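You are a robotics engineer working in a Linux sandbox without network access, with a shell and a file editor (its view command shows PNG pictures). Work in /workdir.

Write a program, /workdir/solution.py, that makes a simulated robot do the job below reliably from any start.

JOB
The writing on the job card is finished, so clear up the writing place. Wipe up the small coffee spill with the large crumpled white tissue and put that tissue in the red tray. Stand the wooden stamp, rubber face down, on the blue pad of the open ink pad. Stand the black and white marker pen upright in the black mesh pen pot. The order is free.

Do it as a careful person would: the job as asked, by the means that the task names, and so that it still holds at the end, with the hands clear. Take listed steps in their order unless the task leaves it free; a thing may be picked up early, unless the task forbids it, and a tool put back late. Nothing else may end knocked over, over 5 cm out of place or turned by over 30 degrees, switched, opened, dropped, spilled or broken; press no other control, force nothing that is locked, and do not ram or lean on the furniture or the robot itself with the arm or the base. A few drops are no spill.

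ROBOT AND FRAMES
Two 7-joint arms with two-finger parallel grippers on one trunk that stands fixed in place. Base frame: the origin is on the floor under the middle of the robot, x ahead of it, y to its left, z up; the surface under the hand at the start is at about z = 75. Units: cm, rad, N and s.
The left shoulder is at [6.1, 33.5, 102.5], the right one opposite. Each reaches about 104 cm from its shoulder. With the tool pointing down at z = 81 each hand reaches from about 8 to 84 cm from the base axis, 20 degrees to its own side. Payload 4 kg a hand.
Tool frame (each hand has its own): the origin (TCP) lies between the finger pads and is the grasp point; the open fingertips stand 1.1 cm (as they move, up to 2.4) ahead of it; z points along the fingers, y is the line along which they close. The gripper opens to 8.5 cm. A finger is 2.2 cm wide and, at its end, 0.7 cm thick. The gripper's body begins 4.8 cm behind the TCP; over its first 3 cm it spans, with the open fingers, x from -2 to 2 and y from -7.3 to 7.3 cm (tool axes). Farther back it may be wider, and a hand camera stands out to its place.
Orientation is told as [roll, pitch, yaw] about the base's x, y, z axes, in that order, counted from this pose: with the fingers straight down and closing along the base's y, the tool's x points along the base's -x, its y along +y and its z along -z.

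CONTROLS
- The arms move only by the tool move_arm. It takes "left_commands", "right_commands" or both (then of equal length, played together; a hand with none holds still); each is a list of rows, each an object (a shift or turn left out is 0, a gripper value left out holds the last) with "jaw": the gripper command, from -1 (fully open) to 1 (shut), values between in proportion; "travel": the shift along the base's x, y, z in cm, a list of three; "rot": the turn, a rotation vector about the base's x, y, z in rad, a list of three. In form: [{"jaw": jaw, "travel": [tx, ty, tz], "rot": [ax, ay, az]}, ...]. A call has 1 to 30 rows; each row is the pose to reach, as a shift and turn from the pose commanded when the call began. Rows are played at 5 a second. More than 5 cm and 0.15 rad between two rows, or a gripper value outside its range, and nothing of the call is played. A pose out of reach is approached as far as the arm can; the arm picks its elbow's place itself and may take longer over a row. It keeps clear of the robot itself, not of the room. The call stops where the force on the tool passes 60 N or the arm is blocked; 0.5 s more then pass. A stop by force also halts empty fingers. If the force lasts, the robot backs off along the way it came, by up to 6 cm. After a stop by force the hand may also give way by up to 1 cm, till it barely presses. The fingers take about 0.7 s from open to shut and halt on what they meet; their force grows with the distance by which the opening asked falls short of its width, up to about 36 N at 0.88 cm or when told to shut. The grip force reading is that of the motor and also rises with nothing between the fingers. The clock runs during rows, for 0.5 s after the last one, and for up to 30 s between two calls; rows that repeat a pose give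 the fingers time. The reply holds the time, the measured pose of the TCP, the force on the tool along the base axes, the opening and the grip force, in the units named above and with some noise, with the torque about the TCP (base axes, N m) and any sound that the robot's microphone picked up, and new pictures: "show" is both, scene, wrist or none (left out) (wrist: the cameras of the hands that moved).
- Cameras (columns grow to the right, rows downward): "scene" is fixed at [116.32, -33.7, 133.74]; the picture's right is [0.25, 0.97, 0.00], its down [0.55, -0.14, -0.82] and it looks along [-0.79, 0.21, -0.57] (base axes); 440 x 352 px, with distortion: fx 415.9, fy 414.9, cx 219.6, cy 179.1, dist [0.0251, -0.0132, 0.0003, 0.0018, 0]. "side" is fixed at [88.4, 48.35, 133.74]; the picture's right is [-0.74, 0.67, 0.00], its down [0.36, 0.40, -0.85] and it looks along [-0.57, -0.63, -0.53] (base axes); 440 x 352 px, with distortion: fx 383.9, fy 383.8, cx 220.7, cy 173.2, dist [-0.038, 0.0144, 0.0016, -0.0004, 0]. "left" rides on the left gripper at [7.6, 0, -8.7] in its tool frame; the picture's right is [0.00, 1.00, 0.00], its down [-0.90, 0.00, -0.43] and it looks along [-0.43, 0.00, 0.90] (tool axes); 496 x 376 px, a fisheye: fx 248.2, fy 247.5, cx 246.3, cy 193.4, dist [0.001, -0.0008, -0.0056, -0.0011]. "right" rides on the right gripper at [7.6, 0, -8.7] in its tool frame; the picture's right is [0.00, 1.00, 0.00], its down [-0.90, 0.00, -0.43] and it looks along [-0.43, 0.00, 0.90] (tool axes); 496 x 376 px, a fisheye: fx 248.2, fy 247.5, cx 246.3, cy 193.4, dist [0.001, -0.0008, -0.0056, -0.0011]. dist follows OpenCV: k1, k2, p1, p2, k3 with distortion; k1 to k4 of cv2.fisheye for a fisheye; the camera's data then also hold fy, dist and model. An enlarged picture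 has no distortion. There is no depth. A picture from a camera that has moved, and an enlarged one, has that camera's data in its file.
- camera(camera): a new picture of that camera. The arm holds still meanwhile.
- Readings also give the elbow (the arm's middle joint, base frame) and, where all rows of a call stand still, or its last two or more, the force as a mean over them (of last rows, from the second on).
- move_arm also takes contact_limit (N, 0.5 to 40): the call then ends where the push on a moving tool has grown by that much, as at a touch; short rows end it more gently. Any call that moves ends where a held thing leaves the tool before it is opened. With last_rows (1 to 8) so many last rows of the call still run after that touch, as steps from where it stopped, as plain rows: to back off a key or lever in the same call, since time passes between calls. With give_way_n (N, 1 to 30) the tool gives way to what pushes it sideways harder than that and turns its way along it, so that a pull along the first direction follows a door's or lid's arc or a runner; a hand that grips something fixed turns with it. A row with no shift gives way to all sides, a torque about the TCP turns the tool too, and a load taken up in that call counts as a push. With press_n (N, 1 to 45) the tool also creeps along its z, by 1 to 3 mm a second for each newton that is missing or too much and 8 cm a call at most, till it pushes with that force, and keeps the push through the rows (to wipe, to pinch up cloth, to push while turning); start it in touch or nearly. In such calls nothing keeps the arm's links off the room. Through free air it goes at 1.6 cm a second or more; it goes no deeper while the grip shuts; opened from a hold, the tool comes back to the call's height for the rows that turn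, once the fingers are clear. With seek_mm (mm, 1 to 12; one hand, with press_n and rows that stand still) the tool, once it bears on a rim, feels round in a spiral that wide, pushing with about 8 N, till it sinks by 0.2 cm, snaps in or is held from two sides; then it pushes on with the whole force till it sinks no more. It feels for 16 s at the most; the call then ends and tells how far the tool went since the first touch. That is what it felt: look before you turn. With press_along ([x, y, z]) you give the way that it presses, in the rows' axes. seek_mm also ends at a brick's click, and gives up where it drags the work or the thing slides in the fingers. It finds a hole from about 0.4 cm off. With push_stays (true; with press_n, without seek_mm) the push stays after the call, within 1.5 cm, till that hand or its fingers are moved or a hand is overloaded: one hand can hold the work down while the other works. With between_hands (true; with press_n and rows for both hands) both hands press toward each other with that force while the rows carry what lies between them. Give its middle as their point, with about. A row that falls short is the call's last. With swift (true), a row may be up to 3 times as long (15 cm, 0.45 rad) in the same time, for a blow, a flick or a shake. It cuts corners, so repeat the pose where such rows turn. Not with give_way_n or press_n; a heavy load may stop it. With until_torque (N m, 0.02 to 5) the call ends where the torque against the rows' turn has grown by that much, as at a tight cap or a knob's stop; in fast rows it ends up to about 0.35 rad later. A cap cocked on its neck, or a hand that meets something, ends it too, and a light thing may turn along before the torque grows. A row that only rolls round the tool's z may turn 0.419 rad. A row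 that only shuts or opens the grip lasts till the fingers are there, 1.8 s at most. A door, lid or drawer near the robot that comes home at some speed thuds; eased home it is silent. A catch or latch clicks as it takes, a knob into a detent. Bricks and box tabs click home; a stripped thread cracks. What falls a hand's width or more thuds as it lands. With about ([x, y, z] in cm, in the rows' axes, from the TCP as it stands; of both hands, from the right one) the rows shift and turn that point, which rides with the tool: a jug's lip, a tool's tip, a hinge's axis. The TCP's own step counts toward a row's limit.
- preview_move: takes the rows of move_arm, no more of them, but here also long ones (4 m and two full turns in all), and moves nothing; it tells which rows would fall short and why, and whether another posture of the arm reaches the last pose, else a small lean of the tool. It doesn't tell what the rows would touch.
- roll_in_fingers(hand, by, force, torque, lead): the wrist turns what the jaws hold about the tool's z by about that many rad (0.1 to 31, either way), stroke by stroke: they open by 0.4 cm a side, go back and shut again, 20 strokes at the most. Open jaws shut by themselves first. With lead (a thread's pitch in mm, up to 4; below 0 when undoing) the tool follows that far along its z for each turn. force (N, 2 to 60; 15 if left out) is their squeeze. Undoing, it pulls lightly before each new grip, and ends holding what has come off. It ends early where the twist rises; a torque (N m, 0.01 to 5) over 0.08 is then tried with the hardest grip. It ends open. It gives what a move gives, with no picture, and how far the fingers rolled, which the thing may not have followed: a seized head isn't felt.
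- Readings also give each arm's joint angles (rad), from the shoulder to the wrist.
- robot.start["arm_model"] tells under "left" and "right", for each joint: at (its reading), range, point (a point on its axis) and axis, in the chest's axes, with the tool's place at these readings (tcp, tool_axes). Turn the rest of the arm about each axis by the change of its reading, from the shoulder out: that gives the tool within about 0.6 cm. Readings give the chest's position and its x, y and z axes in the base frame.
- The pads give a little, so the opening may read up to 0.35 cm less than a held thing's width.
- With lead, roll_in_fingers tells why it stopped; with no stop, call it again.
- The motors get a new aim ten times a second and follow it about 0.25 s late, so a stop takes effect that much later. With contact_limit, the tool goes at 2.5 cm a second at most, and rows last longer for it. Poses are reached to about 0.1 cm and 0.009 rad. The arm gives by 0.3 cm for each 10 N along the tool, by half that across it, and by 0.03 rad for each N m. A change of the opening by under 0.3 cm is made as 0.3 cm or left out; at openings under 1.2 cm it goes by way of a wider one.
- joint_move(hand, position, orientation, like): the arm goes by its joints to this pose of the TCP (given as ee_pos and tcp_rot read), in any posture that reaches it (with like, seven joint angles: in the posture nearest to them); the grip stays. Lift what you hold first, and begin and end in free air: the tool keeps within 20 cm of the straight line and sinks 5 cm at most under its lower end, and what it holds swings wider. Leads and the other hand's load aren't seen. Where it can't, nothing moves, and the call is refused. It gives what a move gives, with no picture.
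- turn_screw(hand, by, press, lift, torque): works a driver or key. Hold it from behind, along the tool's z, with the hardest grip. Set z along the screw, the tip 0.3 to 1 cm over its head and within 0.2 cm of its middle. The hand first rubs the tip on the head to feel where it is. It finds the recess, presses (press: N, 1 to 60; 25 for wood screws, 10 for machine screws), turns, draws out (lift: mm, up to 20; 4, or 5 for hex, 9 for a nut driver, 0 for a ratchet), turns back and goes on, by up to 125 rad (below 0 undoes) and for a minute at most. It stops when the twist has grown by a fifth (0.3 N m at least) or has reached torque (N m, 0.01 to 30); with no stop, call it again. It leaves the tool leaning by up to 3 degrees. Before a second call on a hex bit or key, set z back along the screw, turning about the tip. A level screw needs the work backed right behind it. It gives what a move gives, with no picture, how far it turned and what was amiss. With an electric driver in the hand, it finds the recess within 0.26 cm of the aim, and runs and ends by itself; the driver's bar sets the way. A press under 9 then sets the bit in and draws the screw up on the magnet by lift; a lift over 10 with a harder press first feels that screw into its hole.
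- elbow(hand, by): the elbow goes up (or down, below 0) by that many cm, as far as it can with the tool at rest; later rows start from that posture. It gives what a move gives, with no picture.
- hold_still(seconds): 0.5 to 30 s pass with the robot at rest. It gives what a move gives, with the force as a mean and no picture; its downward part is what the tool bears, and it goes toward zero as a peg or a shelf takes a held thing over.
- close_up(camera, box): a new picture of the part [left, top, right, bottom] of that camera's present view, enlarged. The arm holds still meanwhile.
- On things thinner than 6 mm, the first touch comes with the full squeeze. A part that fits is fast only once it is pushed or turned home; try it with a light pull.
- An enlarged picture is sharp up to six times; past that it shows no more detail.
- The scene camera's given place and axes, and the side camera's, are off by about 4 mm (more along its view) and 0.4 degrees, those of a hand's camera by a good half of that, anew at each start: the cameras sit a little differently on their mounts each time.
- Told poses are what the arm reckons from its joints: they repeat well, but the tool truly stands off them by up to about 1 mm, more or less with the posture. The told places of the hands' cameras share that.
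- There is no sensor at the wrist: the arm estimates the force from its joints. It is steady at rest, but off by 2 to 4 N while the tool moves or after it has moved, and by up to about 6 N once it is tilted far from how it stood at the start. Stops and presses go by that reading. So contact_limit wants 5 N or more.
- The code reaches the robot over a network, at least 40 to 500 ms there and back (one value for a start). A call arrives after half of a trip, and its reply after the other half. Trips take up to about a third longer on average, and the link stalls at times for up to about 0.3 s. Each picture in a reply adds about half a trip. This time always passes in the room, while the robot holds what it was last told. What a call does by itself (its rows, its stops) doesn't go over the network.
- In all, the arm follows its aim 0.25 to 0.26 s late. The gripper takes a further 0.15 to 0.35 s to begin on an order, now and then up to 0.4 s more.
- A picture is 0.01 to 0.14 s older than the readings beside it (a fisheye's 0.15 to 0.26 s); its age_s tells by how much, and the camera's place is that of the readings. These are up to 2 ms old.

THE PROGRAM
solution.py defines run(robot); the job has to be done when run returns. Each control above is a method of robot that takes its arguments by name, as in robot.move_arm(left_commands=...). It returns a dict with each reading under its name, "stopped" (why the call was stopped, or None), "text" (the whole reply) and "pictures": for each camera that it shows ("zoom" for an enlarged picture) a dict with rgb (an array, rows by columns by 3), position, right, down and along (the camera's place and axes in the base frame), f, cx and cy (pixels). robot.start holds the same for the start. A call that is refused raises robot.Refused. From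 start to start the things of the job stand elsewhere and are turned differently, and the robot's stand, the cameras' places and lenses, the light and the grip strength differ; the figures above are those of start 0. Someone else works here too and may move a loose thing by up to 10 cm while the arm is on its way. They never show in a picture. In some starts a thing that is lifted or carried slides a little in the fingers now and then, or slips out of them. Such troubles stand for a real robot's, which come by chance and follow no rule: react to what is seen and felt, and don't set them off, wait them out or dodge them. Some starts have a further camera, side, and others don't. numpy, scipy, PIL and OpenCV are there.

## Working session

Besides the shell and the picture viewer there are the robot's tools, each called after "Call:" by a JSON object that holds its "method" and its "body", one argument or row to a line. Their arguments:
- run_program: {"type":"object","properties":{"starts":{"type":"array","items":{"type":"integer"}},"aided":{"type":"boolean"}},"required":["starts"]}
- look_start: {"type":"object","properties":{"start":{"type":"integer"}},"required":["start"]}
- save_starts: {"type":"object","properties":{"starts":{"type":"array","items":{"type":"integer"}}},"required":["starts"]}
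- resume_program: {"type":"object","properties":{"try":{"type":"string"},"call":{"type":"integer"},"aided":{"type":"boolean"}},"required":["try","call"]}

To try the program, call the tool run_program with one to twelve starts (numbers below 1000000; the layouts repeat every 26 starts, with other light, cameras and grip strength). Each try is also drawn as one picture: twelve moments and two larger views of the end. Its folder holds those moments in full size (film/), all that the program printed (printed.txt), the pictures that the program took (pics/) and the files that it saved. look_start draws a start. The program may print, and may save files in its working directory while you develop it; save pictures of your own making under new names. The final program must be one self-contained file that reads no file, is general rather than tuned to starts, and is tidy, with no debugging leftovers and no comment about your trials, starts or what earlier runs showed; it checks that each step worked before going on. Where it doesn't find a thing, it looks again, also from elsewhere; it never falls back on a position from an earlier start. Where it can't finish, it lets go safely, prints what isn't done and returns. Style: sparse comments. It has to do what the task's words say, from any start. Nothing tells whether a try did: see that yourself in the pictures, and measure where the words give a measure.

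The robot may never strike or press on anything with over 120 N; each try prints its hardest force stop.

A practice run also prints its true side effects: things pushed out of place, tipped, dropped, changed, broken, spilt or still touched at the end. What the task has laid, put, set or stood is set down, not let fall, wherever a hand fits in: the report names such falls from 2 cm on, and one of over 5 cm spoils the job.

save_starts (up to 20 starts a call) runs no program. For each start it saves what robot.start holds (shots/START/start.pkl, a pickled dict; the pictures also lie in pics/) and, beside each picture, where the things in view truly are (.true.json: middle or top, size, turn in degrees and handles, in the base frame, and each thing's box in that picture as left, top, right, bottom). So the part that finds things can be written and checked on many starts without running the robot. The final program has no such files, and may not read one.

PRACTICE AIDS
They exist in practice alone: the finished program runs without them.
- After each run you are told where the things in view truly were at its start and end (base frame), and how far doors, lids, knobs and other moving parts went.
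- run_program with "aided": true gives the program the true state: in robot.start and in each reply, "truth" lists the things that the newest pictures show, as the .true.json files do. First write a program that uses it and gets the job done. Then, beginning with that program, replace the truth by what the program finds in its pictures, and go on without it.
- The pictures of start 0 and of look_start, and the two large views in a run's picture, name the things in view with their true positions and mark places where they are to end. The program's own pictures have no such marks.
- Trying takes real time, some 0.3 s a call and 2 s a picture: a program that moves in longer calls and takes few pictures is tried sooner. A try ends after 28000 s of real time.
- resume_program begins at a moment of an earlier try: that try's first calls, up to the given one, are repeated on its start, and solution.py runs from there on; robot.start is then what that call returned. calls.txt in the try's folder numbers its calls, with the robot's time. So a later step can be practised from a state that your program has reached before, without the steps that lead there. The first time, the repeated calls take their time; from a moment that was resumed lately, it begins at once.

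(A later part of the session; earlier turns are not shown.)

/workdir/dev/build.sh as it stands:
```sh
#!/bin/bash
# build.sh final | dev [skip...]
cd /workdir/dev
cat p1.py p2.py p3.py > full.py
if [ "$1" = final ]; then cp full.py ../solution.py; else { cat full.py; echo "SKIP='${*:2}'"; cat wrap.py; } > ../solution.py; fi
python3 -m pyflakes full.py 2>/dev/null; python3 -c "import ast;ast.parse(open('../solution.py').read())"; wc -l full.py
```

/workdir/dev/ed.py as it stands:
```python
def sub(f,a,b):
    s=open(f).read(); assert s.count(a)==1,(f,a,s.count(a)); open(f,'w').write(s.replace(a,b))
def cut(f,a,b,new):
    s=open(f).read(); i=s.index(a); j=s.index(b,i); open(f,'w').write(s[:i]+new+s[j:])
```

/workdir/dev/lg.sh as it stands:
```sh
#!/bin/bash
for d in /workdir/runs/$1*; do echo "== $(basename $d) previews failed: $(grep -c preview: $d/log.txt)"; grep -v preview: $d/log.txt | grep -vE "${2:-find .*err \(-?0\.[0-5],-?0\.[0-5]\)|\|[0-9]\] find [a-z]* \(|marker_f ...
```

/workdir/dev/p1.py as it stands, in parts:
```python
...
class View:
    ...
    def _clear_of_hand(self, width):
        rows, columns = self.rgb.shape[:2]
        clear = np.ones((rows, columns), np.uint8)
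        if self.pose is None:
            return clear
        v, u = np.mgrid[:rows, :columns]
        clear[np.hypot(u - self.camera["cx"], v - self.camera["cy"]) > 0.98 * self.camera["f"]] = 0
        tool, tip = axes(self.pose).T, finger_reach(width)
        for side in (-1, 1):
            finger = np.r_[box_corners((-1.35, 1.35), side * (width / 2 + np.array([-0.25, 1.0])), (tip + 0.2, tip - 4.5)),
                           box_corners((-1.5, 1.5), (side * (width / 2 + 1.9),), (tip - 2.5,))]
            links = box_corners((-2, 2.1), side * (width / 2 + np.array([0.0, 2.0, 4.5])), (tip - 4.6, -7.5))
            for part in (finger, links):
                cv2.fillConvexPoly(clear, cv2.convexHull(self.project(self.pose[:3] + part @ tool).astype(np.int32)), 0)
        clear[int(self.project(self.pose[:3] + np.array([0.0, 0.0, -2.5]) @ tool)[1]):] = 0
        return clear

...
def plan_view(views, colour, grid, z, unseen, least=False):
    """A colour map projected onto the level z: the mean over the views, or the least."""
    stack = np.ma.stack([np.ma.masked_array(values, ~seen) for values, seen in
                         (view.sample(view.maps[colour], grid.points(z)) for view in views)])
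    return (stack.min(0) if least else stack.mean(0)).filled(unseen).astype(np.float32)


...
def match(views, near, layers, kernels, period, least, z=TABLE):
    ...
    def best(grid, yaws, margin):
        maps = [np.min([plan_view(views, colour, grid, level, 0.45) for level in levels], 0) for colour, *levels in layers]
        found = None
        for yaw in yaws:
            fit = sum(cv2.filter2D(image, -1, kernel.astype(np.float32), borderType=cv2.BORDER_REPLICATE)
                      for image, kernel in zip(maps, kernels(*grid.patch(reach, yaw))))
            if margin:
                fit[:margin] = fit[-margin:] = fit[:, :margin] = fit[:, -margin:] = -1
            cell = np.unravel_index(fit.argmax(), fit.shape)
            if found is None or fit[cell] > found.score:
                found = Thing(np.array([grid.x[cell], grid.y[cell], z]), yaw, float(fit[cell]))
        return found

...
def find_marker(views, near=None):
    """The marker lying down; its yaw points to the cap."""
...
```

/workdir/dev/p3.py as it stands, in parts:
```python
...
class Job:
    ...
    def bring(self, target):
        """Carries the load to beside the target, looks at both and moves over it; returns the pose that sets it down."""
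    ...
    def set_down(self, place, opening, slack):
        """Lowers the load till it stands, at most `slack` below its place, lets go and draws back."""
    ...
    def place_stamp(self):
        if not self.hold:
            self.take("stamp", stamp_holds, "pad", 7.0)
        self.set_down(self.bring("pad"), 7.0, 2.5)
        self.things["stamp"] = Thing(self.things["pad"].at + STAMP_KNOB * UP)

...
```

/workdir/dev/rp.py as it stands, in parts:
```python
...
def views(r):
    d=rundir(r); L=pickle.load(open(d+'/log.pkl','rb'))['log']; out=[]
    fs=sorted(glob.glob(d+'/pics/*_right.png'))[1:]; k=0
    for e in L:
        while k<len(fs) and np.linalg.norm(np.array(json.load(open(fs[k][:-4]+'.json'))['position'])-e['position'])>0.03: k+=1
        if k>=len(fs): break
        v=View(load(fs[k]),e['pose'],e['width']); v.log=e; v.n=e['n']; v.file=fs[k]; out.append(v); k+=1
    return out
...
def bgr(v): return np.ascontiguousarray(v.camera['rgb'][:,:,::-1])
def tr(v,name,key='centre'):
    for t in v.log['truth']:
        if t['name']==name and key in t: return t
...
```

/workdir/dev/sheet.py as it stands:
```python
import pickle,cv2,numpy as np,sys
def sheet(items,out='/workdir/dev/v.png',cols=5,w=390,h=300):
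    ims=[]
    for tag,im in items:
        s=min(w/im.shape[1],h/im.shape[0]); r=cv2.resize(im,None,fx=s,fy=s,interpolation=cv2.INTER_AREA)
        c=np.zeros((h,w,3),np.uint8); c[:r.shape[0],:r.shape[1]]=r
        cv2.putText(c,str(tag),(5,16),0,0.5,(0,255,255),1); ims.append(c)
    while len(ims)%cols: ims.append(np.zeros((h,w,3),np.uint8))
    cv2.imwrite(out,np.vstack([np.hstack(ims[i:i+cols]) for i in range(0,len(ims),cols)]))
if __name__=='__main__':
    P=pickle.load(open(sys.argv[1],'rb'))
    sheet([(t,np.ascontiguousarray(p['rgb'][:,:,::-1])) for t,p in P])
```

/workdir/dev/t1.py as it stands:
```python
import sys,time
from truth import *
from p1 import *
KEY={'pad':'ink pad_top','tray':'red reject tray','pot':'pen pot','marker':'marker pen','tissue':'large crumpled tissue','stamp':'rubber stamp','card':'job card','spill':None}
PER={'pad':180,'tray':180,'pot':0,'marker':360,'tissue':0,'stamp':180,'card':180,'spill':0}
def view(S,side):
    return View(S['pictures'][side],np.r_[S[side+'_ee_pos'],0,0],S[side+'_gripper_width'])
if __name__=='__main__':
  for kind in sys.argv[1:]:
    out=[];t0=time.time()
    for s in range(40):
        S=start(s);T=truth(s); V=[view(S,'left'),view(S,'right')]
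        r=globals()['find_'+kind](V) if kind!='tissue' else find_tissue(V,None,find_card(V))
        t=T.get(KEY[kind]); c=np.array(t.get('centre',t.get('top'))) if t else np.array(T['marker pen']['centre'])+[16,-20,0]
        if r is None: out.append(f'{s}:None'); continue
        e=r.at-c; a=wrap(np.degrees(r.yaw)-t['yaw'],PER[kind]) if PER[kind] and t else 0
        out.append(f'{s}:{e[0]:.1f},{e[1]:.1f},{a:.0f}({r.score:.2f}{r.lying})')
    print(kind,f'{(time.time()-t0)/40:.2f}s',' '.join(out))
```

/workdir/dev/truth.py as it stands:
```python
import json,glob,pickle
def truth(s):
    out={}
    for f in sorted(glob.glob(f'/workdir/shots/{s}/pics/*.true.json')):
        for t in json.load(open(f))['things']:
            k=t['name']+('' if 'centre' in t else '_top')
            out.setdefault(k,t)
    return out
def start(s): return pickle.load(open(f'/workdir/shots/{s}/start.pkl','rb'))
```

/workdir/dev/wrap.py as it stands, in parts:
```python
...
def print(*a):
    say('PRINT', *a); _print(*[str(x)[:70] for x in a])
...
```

```bash
cd /workdir/dev && for d in ../runs/034_*; do echo "== $d"; grep -E "held|stop|PRINT|TRUTH|grip [23]|CHECK marker_is" $d/log.txt | cut -c1-125 | uniq -f1 | grep -v "Not done"; done; ./lg.sh 034_start62 'find (pad|pot|tray|card|tissue|spill|marker)' 20
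```

```text
== ../runs/034_start52
[49|15] held stamp w 2.68 foot (56.0,-19.3,80.4) tilt 0 T [58.2, -19.5, 86.8] tilt 12 foot [82.6, 90.9]
[76|29] held stamp w 3.12 foot (56.1,-20.0,80.1) tilt 0 T [56.1, -20.0, 84.4] tilt 4 foot [80.4, 88.5]
[109|44] held_marker 39 free 8.7 -> 8.1 s2.67 True
[109|44] held marker w 1.67 foot (48.4,-38.9,87.9) tilt 6 T [48.4, -38.5, 94.5] tilt 95 foot [87.7, 101.4]
[119|47] grip 2.77 -> 2.75 at (48.97,-40.55,84.74)
[124|49] CHECK marker_is_in_pot True {'centre': [49.5, -41.8, 82.1], 'tilt': 90, 'yaw': -80.0}
== ../runs/034_start58
[46|15] held stamp w 3.16 foot (46.7,-14.3,80.3) tilt 0 T [47.0, -14.5, 84.3] tilt 2 foot [80.4, 88.3]
[78|30] held_marker 41 free 8.7 -> 8.4 s2.52 True
[78|30] held marker w 1.68 foot (28.7,-42.1,87.6) tilt 4 T [28.8, -42.1, 94.4] tilt 91 foot [87.7, 101.2]
[87|33] grip 2.7800000000000002 -> 2.76 at (28.20,-43.90,84.78)
[92|35] CHECK marker_is_in_pot True {'centre': [27.7, -45.0, 82.1], 'tilt': 90, 'yaw': -159.0}
== ../runs/034_start62
[49|15] held_marker 41 free 8.7 -> 8.7 s2.55 True
[49|15] held marker w 1.68 foot (43.1,-50.2,87.3) tilt 4 T [43.3, -49.7, 94.1] tilt 91 foot [87.3, 100.9]
[59|19] grip 2.7800000000000002 -> 2.75 at (43.28,-52.05,85.15)
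[63|21] CHECK marker_is_in_pot True {'centre': [43.4, -53.2, 82.1], 'tilt': 90, 'yaw': -95.0}
[79|30] held stamp w 3.07 foot (40.5,-14.5,80.4) tilt 0 T [40.6, -14.8, 84.5] tilt 6 foot [80.3, 88.6]
[81|32] held stamp w 3.07 foot (41.5,-14.3,80.3) tilt 0 T [41.5, -14.5, 84.4] tilt 6 foot [80.3, 88.6]
[95|39] CHECK marker_is_in_pot True {'centre': [43.4, -53.2, 82.1], 'tilt': 90, 'yaw': -95.0}
== ../runs/034_start72
[39|15] held stamp w 3.13 foot (43.6,-16.6,79.7) tilt 0 T [43.6, -16.7, 84.3] tilt 2 foot [80.3, 88.3]
[70|30] held_marker 41 free 8.7 -> 8.5 s2.71 True
[70|30] held marker w 1.68 foot (38.5,-49.4,87.5) tilt 4 T [38.9, -48.9, 94.4] tilt 90 foot [87.7, 101.2]
[79|33] grip 2.7800000000000002 -> 2.71 at (38.27,-51.28,84.78)
[83|35] CHECK marker_is_in_pot True {'centre': [38.2, -52.4, 82.1], 'tilt': 90, 'yaw': -136.0}
== ../runs/034_start74
[47|15] held stamp w 3.12 foot (35.2,-28.9,80.0) tilt 0 T [35.3, -28.9, 84.3] tilt 1 foot [80.4, 88.3]
[77|30] held_marker 42 free 8.7 -> 8.5 s2.81 True
[77|30] held marker w 1.67 foot (44.4,-41.3,87.5) tilt 3 T [44.4, -40.9, 94.4] tilt 90 foot [87.6, 101.1]
[85|33] grip 2.77 -> 2.84 at (45.10,-43.19,84.84)
[90|35] CHECK marker_is_in_pot True {'centre': [45.6, -44.1, 82.1], 'tilt': 90, 'yaw': -69.0}
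== ../runs/034_start75
[50|15] held stamp w 3.12 foot (33.3,-23.2,80.4) tilt 1 T [33.2, -23.3, 84.2] tilt 1 foot [80.3, 88.2]
[82|30] held_marker 43 free 8.7 -> 8.1 s2.37 True
[82|30] held marker w 1.68 foot (42.4,-51.0,87.8) tilt 2 T [42.6, -51.0, 94.4] tilt 90 foot [87.7, 101.2]
[91|33] grip 2.7800000000000002 -> 2.75 at (42.62,-53.13,84.57)
[96|35] CHECK marker_is_in_pot True {'centre': [42.7, -54.5, 82.1], 'tilt': 90, 'yaw': -97.0}
== ../runs/034_start76
[57|15] held_marker 43 free 8.7 -> 8.4 s2.81 True
[57|15] held marker w 1.67 foot (27.3,-27.2,87.6) tilt 2 T [27.5, -27.3, 94.4] tilt 90 foot [87.6, 101.1]
[67|18] grip 2.77 -> 2.85 at (26.23,-29.14,84.84)
[73|20] CHECK marker_is_in_pot True {'centre': [25.7, -30.5, 82.1], 'tilt': 90, 'yaw': -132.0}
[96|29] held stamp w 3.12 foot (39.1,-19.1,80.4) tilt 0 T [39.2, -19.4, 84.3] tilt 0 foot [80.4, 88.3]
[113|36] CHECK marker_is_in_pot True {'centre': [25.7, -30.5, 82.1], 'tilt': 90, 'yaw': -132.0}
== ../runs/034_start77
[40|15] held stamp w 3.12 foot (33.8,-24.6,80.0) tilt 0 T [33.7, -24.3, 84.3] tilt 1 foot [80.3, 88.3]
[76|30] held_marker 30 free 8.7 -> 8.8 s2.46 True
[76|30] held marker w 1.68 foot (59.2,-47.4,87.4) tilt 15 T [58.9, -45.8, 93.8] tilt 100 foot [87.0, 100.6]
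[79|32] held_marker 31 free 8.8 -> 8.8 s2.33 True
[79|32] held marker w 1.68 foot (58.7,-46.3,87.3) tilt 1 T [58.8, -46.3, 93.9] tilt 85 foot [87.1, 100.7]
[91|36] grip 2.7800000000000002 -> 2.76 at (59.37,-49.03,85.73)
[96|38] CHECK marker_is_in_pot True {'centre': [59.6, -49.7, 82.1], 'tilt': 90, 'yaw': -80.0}
== 034_start62 previews failed: 0
[28|6] find stamp (32.3,-25.4,81.4) y124 s0.84   err (-0.2,-0.3) -2d
[28|6] CHECK marker_first True {'centre': [45.0, 11.0, 75.9], 'tilt': 0, 'yaw': 90.0}
[28|7] plan 32.6 (45,8,78)(-90,45) (43,-52,85)(-90,-45)
[41|12] grip 0 -> 1.68 at (45.79,8.60,77.62)
[42|14] plan 1.0 (43,-52,85)(-90,-45)
[49|15] held_marker 41 free 8.7 -> 8.7 s2.55 True
[49|15] held marker w 1.68 foot (43.1,-50.2,87.3) tilt 4 T [43.3, -49.7, 94.1] tilt 91 foot [87.3, 100.9]
[59|19] grip 2.7800000000000002 -> 2.75 at (43.28,-52.05,85.15)
[63|21] CHECK marker_is_in_pot True {'centre': [43.4, -53.2, 82.1], 'tilt': 90, 'yaw': -95.0}
[63|22] plan 5.6 (32,-25,81)(-30,14) (41,-9,83)(-92,14)
[66|23] find stamp (32.3,-25.1,81.4) y129 s0.85   err (-0.2,-0.0) 3d
[68|24] find stamp (32.3,-25.1,81.4) y127 s0.86   err (-0.2,-0.0) 1d
[74|27] grip 0 -> 3.12 at (32.26,-25.19,81.48)
[75|29] plan 0.5 (41,-9,83)(-96,14)
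[79|30] held stamp w 3.07 foot (40.5,-14.5,80.4) tilt 0 T [40.6, -14.8, 84.5] tilt 6 foot [80.3, 88.6]
[79|31] plan 0.4 (41,-8,83)(-87,14)
[81|32] held stamp w 3.07 foot (41.5,-14.3,80.3) tilt 0 T [41.5, -14.5, 84.4] tilt 6 foot [80.3, 88.6]
[88|36] grip 7.0 -> 7.01 at (40.90,-8.38,82.85)
[91|38] find stamp (41.5,-8.7,82.8) y74 s0.84   err (-0.1,0.1) 5d
[91|38] CHECK stamp_is_on_pad True {'centre': [41.6, -8.8, 80.3], 'tilt': 0, 'yaw': 69.0}
```

```bash
cd /workdir/dev && ./lg.sh 034_start52 'xxx' 34 | tail -26; ./lg.sh 034_start62 'xxx' 16 | tail -8; sed -n 8,20p ../runs/034_start52/moves.txt | cut -c1-60,130-260
```

```text
[28|6] CHECK marker_first False {'centre': [50.0, 11.0, 75.9], 'tilt': 0, 'yaw': 90.0}
[28|7] plan 0.2 (37,11,82)(-30,0) (50,-19,83)(-4,0)
[34|8] find stamp (37.1,11.5,81.4) y77 s0.87   err (-0.4,0.0) 1d
[36|9] find stamp (37.1,11.5,81.4) y76 s0.88   err (-0.4,-0.0) 0d
[42|12] grip 0 -> 3.15 at (37.06,11.45,81.57)
[44|14] plan 0.2 (50,-19,83)(-6,0)
[49|15] held stamp w 2.68 foot (56.0,-19.3,80.4) tilt 0 T [58.2, -19.5, 86.8] tilt 12 foot [82.6, 90.9]
[49|15] find pad (50.0,-18.6,76.4) y100 s0.95   err (-0.3,-0.1) 0d
[56|18] grip 7.0 -> 6.99 at (50.02,-18.66,80.65)
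[60|20] find pad (50.1,-18.6,76.4) y100 s0.78   err (-0.2,-0.1) 0d
[60|20] find stamp (52.6,-19.3,82.8) y83 s0.82   err (-0.1,-0.3) -0d
[60|20] CHECK stamp_is_on_pad False {'centre': [52.7, -19.0, 80.4], 'tilt': 4, 'yaw': 83.0}
[60|21] plan 0.1 (53,-19,83)(-30,0) (50,-19,83)(-13,0)
[63|22] find stamp (52.5,-19.0,82.8) y83 s0.82   err (-0.2,-0.0) -0d
[65|23] find stamp (52.6,-19.0,82.8) y84 s0.83   err (-0.1,-0.0) 1d
[71|26] grip 0 -> 3.12 at (52.57,-18.99,82.87)
[73|28] plan 0.1 (50,-19,83)(-14,0)
[76|29] held stamp w 3.12 foot (56.1,-20.0,80.1) tilt 0 T [56.1, -20.0, 84.4] tilt 4 foot [80.4, 88.5]
[76|29] find pad (50.0,-18.6,76.4) y100 s0.95   err (-0.3,-0.1) 0d
[84|33] grip 7.0 -> 6.99 at (49.89,-18.62,82.85)
[88|35] find pad (50.1,-18.7,76.4) y100 s0.93   err (-0.2,-0.2) 0d
[88|35] find stamp (50.0,-18.5,82.8) y103 s0.86   err (-0.3,-0.1) 1d
[88|35] CHECK stamp_is_on_pad True {'centre': [50.3, -18.4, 80.3], 'tilt': 0, 'yaw': 102.0}
[88|36] plan 10.6 (50,8,78)(-90,45) (49,-41,85)(-90,-45)
[93|37] find marker (49.5,11.3,75.9) y90 s0.69   err (-0.5,0.3) 0d
[95|38] find marker (50.2,11.7,75.9) y98 s0.66   err (0.2,0.7) 8d
[28|6] CHECK marker_first True {'centre': [45.0, 11.0, 75.9], 'tilt': 0, 'yaw': 90.0}
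[28|7] plan 32.6 (45,8,78)(-90,45) (43,-52,85)(-90,-45)
[34|8] find marker (44.7,11.3,75.9) y90 s0.77   err (-0.3,0.3) 0d
[36|9] find marker (45.4,11.5,75.9) y98 s0.68   err (0.4,0.5) 8d
[41|12] grip 0 -> 1.68 at (45.79,8.60,77.62)
[42|14] plan 1.0 (43,-52,85)(-90,-45)
[49|15] held_marker 41 free 8.7 -> 8.7 s2.55 True
[49|15] held marker w 1.68 foot (43.1,-50.2,87.3) tilt 4 T [43.3, -49.7, 94.1] tilt 91 foot [87.3, 100.9]
9 35.9 4 [37.06, 11.53, 86.01] [0.004, -0.003, -0.526] [0.49.3, -3.4, 0.0] 7.05 0.0 | right joints allow a turn about the tool's z of: [5.411, -2.094]
10 37.2 1 [37.11, 11.42, 86.03] [0.004, -0.003, -0.526] [0.4.1, -0.7, 0.4] 7.05 0.1 | right joints allow a turn about the tool's z of: [5.411, -2.094]
11 39.9 10 [37.05, 11.47, 81.53] [0.004, -0.003, -0.526] [0.-0.4, 0.6, 0.9] 7.05 0.0 | right joints allow a turn about the tool's z of: [5.411, -2.269]
12 42.5 5 [37.06, 11.45, 81.57] [0.002, -0.003, -0.526] [0.5-2.4, -1.4, 3.0] 3.15 41.0 | right joints allow a turn about the tool's z of: [5.411, -2.269]
13 43.9 3 [37.15, 11.43, 84.63] [0.004, -0.002, -0.526] [0.4 [0.8, -1.5, -0.8] 3.15 40.8 | right joints allow a turn about the tool's z of: [5.411, -2.094]
15 48.8 19 [55.96, -19.31, 86.94] [-0.002, -0.003, -0.108] [7.39] [1.1, -1.1, 1.0] 2.68 30.3 | right joints allow a turn about the tool's z of: [6.283, -1.047]
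16 50.5 3 [50.06, -18.68, 86.9] [-0.002, -0.003, -0.11] [-0.[0.9, -2.5, 1.1] 2.68 29.6 | right joints allow a turn about the tool's z of: [6.283, -1.222]
17 54.3 14 [50.01, -18.65, 80.65] [-0.002, -0.003, -0.108] [99] [-0.9, -1.8, 1.4] 2.68 29.2 | right joints allow a turn about the tool's z of: [6.283, -1.396] / stopped in row 14 (right hand)
18 56.1 5 [50.02, -18.66, 80.65] [0.002, 0.002, -0.11] [-0.2-1.4, -0.8, 1.4] 6.99 0.0 | right joints allow a turn about the tool's z of: [6.283, -1.396]
19 58.1 6 [50.05, -18.69, 87.68] [0.002, 0.0, -0.11] [-0.33,, -1.3, -0.6] 6.99 0.0 | right joints allow a turn about the tool's z of: [6.283, -1.222]
20 60.1 6 [53.06, -18.59, 94.99] [0.005, -0.001, 0.0] [-0.320.7, -1.3, -0.8] 6.99 0.0 | right joints allow a turn about the tool's z of: [6.283, -1.047]
22 63.2 8 [52.65, -19.25, 93.93] [0.002, 0.0, -0.52] [-0.311.0, 0.2, -0.9] 6.99 0.0 | right joints allow a turn about the tool's z of: [6.283, -1.571]
23 65.0 4 [52.53, -18.96, 87.42] [0.002, 0.0, -0.52] [-0.281-0.2, -0.2, 0.3] 6.99 0.1 | right joints allow a turn about the tool's z of: [6.283, -1.571]
```

```bash
cd /workdir/dev && cat > q4.py <<'E'
from rp import *
it=[]
for run,ns in (('34_52',(15,29,37,38)),('34_62',(9,15))):
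    for v in views(run):
        if v.n in ns:
            im=bgr(v); im[v.clear==0]=im[v.clear==0]//2+np.array([60,0,0],np.uint8); it.append((f'{run} {v.n}',im))
sheet(it,cols=3,w=496,h=376)
E
python3 q4.py
```

```text
(no output)
```

View /workdir/dev/v.png

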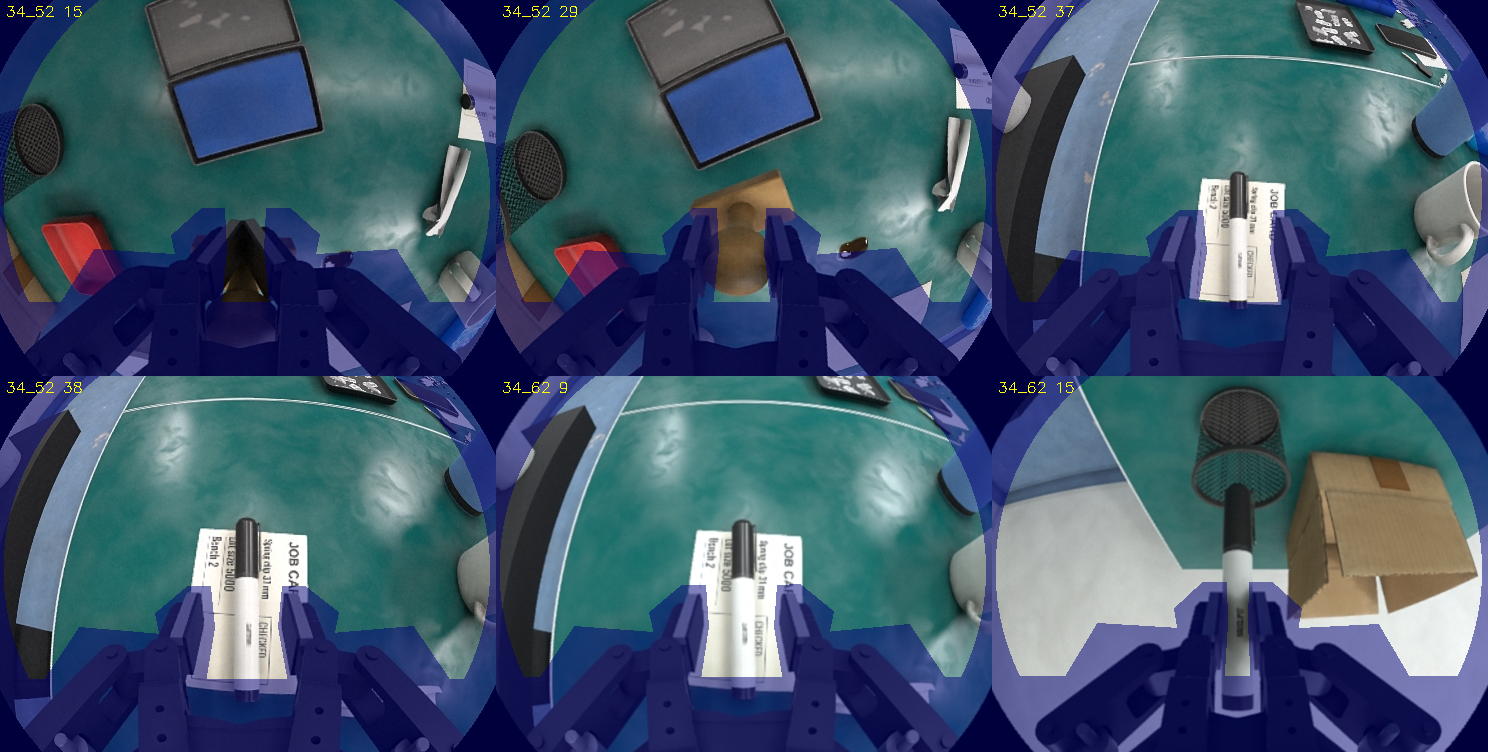

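```bash
cd /workdir/dev && python3 - <<'E'
from ed import *
sub('p1.py','''        maps = [np.min([plan_view(views, colour, grid, level, 0.45) for level in levels], 0) for colour, *levels in layers]
''','''        maps = [np.min([plan_view(views, colour, grid, level, 0.45 * (colour != "table")) for level in levels], 0)
                for colour, *levels in layers]
''')
sub('p1.py','np.array([0.0, 0.0, -2.5]) @ tool','np.array([0.0, 0.0, -3.8 if width > 3.5 else -2.5]) @ tool')
sub('p3.py','self.set_down(self.bring("pad"), 7.0, 2.5)','self.set_down(self.bring("pad"), 7.0, 4.0)')
E
cat > q5.py <<'E'
from rp import *
it=[]
for d in sorted(glob.glob('/workdir/runs/034_*')):
    out=[]
    for v in views(d):
        t=tr(v,'marker pen')
        if t and not v.log['hold'] and abs(v.pose[4]-0.785)<0.2:
            r=find_marker([v],np.array(t['centre'])); out.append(f"{r.at[0]-t['centre'][0]:.1f},{r.at[1]-t['centre'][1]:.1f},{np.degrees(r.yaw)-90:.0f}({r.score:.2f})")
    print(d[-7:],*out)
for run,ns in (('34_52',(3,8,38)),):
    for v in views(run):
        if v.n in ns or v.n==4:
            im=cv2.convertScaleAbs(bgr(v),alpha=1.6); im[v.clear==0]=im[v.clear==0]//2+np.array([90,0,0],np.uint8); it.append((f'{run} {v.n} {v.width}',im[180:,100:400]))
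sheet(it,cols=3,w=450,h=294)
E
python3 q5.py; python3 t1.py spill | tail -1 | cut -c1-900
```

```text
start52 -0.5,0.1,0(0.77) -0.4,0.1,0(0.73)
start58 0.0,0.2,0(0.77) 0.0,0.2,0(0.77)
start62 -0.2,0.2,0(0.82) -0.2,0.1,0(0.80)
start72 0.0,0.2,0(0.82) 0.0,0.2,0(0.81)
start74 -0.2,0.2,0(0.78) -0.2,0.2,0(0.74)
start75 -0.1,-0.0,0(0.77) -0.1,-0.0,0(0.76)
start76 -0.4,0.1,0(0.77) -0.2,0.1,0(0.76)
start77 0.0,-0.0,0(0.83) 0.0,-0.0,0(0.83)
spill 0.20s 0:1.7,-1.1,0(0.87) 1:1.9,-1.3,0(1.00) 2:2.3,-0.4,0(0.98) 3:None 4:2.1,-0.9,0(1.00) 5:1.9,-0.7,0(0.99) 6:2.2,-0.7,0(1.00) 7:1.8,-0.8,0(0.93) 8:2.4,-0.8,0(1.00) 9:2.1,-0.9,0(0.98) 10:2.0,-0.9,0(0.99) 11:1.7,-1.1,0(0.97) 12:None 13:1.9,-0.9,0(1.00) 14:1.9,-0.6,0(1.00) 15:2.1,-0.8,0(0.98) 16:1.8,-1.0,0(1.00) 17:None 18:1.7,-1.0,0(0.94) 19:2.3,-1.0,0(0.87) 20:2.0,-1.1,0(0.88) 21:2.0,-1.0,0(0.91) 22:1.7,-1.0,0(1.00) 23:1.6,-1.4,0(0.93) 24:1.9,-0.6,0(0.90) 25:1.8,-0.9,0(0.94) 26:None 27:1.9,-0.6,0(0.99) 28:1.8,-0.6,0(0.98) 29:1.9,-1.1,0(1.00) 30:1.9,-1.1,0(0.97) 31:1.9,-0.6,0(0.99) 32:1.7,-0.7,0(0.98) 33:None 34:2.0,-0.6,0(1.00) 35:1.7,-0.9,0(0.75) 36:2.2,-0.8,0(1.00) 37:2.0,-1.1,0(0.99) 38:1.7,-0.2,0(0.80) 39:1.6,-0.8,0(0.93)Traceback (most recent call last):
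  File "/workdir/dev/q5.py", line 13, in <module>
    im=cv2.convertScaleAbs(bgr(v),alpha=1.6); im[v.clear==0]=im[v.clear==0]//2+np.array([90,0,0],np.uint8); it.append((f'{run} {v.n} {v.width}',im[180:,100:400]))
                                                                                                                                      ^^^^^^^
AttributeError: 'View' object has no attribute 'width'
```

View /workdir/dev/v.png

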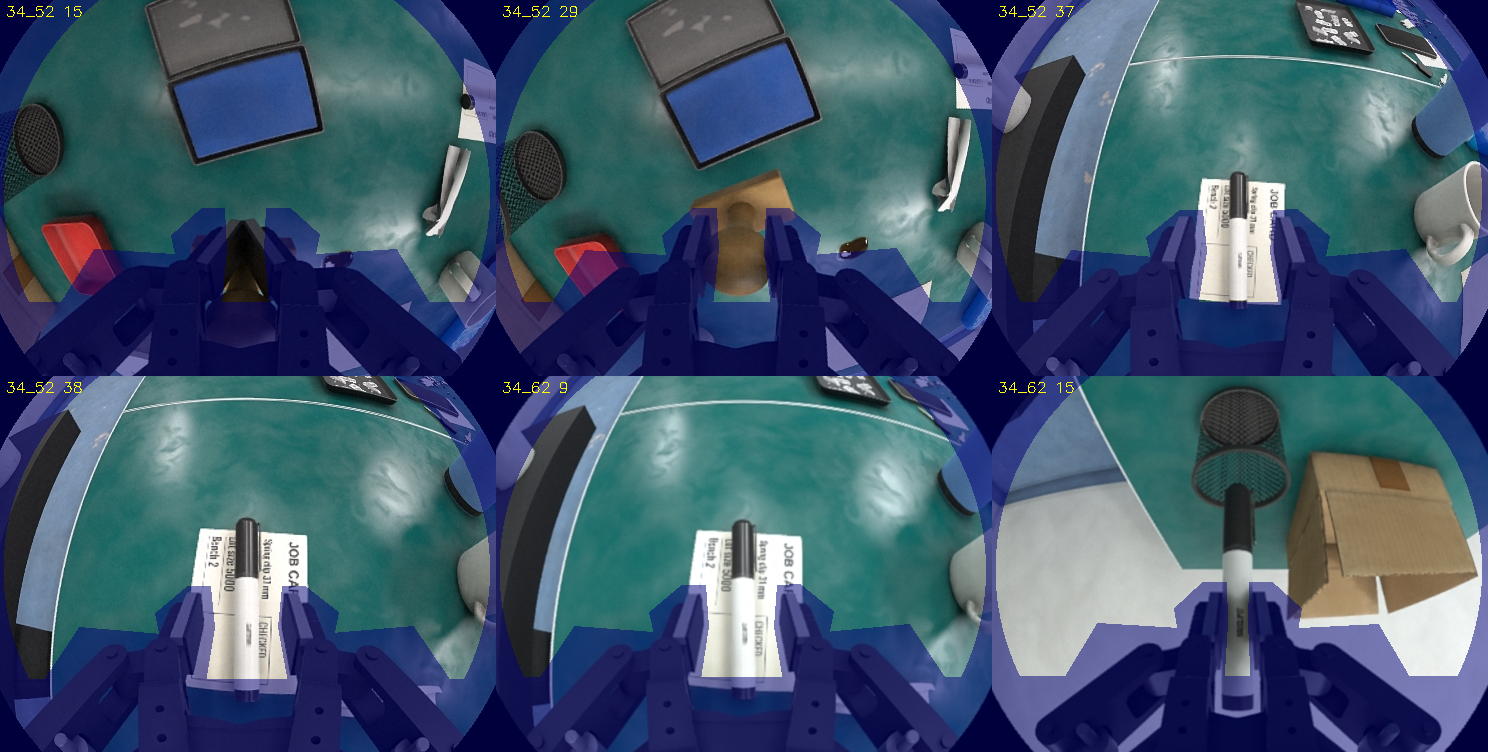

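```bash
cd /workdir/dev && sed -i 's/ {v.width}//' q5.py && python3 q5.py >/dev/null && echo ok; grep -n "spill" t1.py | head -3
```

```text
ok
4:KEY={'pad':'ink pad_top','tray':'red reject tray','pot':'pen pot','marker':'marker pen','tissue':'large crumpled tissue','stamp':'rubber stamp','card':'job card','spill':None}
5:PER={'pad':180,'tray':180,'pot':0,'marker':360,'tissue':0,'stamp':180,'card':180,'spill':0}
```

View /workdir/dev/v.png

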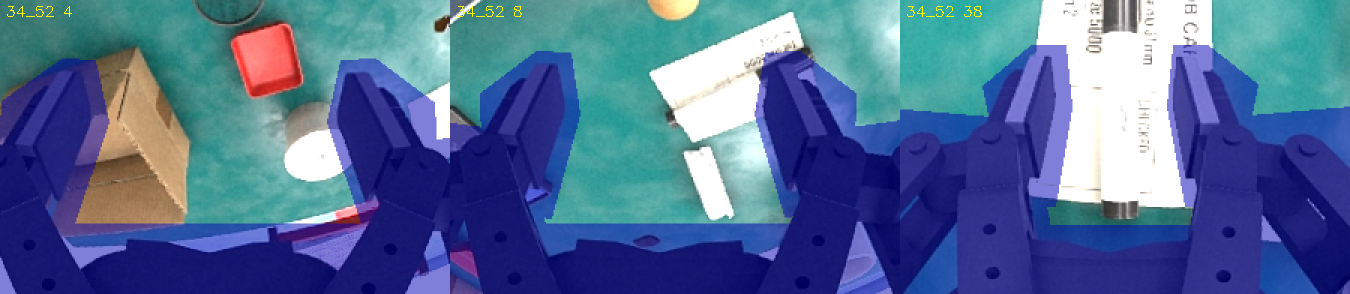

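```bash
cd /workdir/dev && ./build.sh dev tissue drop:st drop:ma
```

```text
1244 full.py
```

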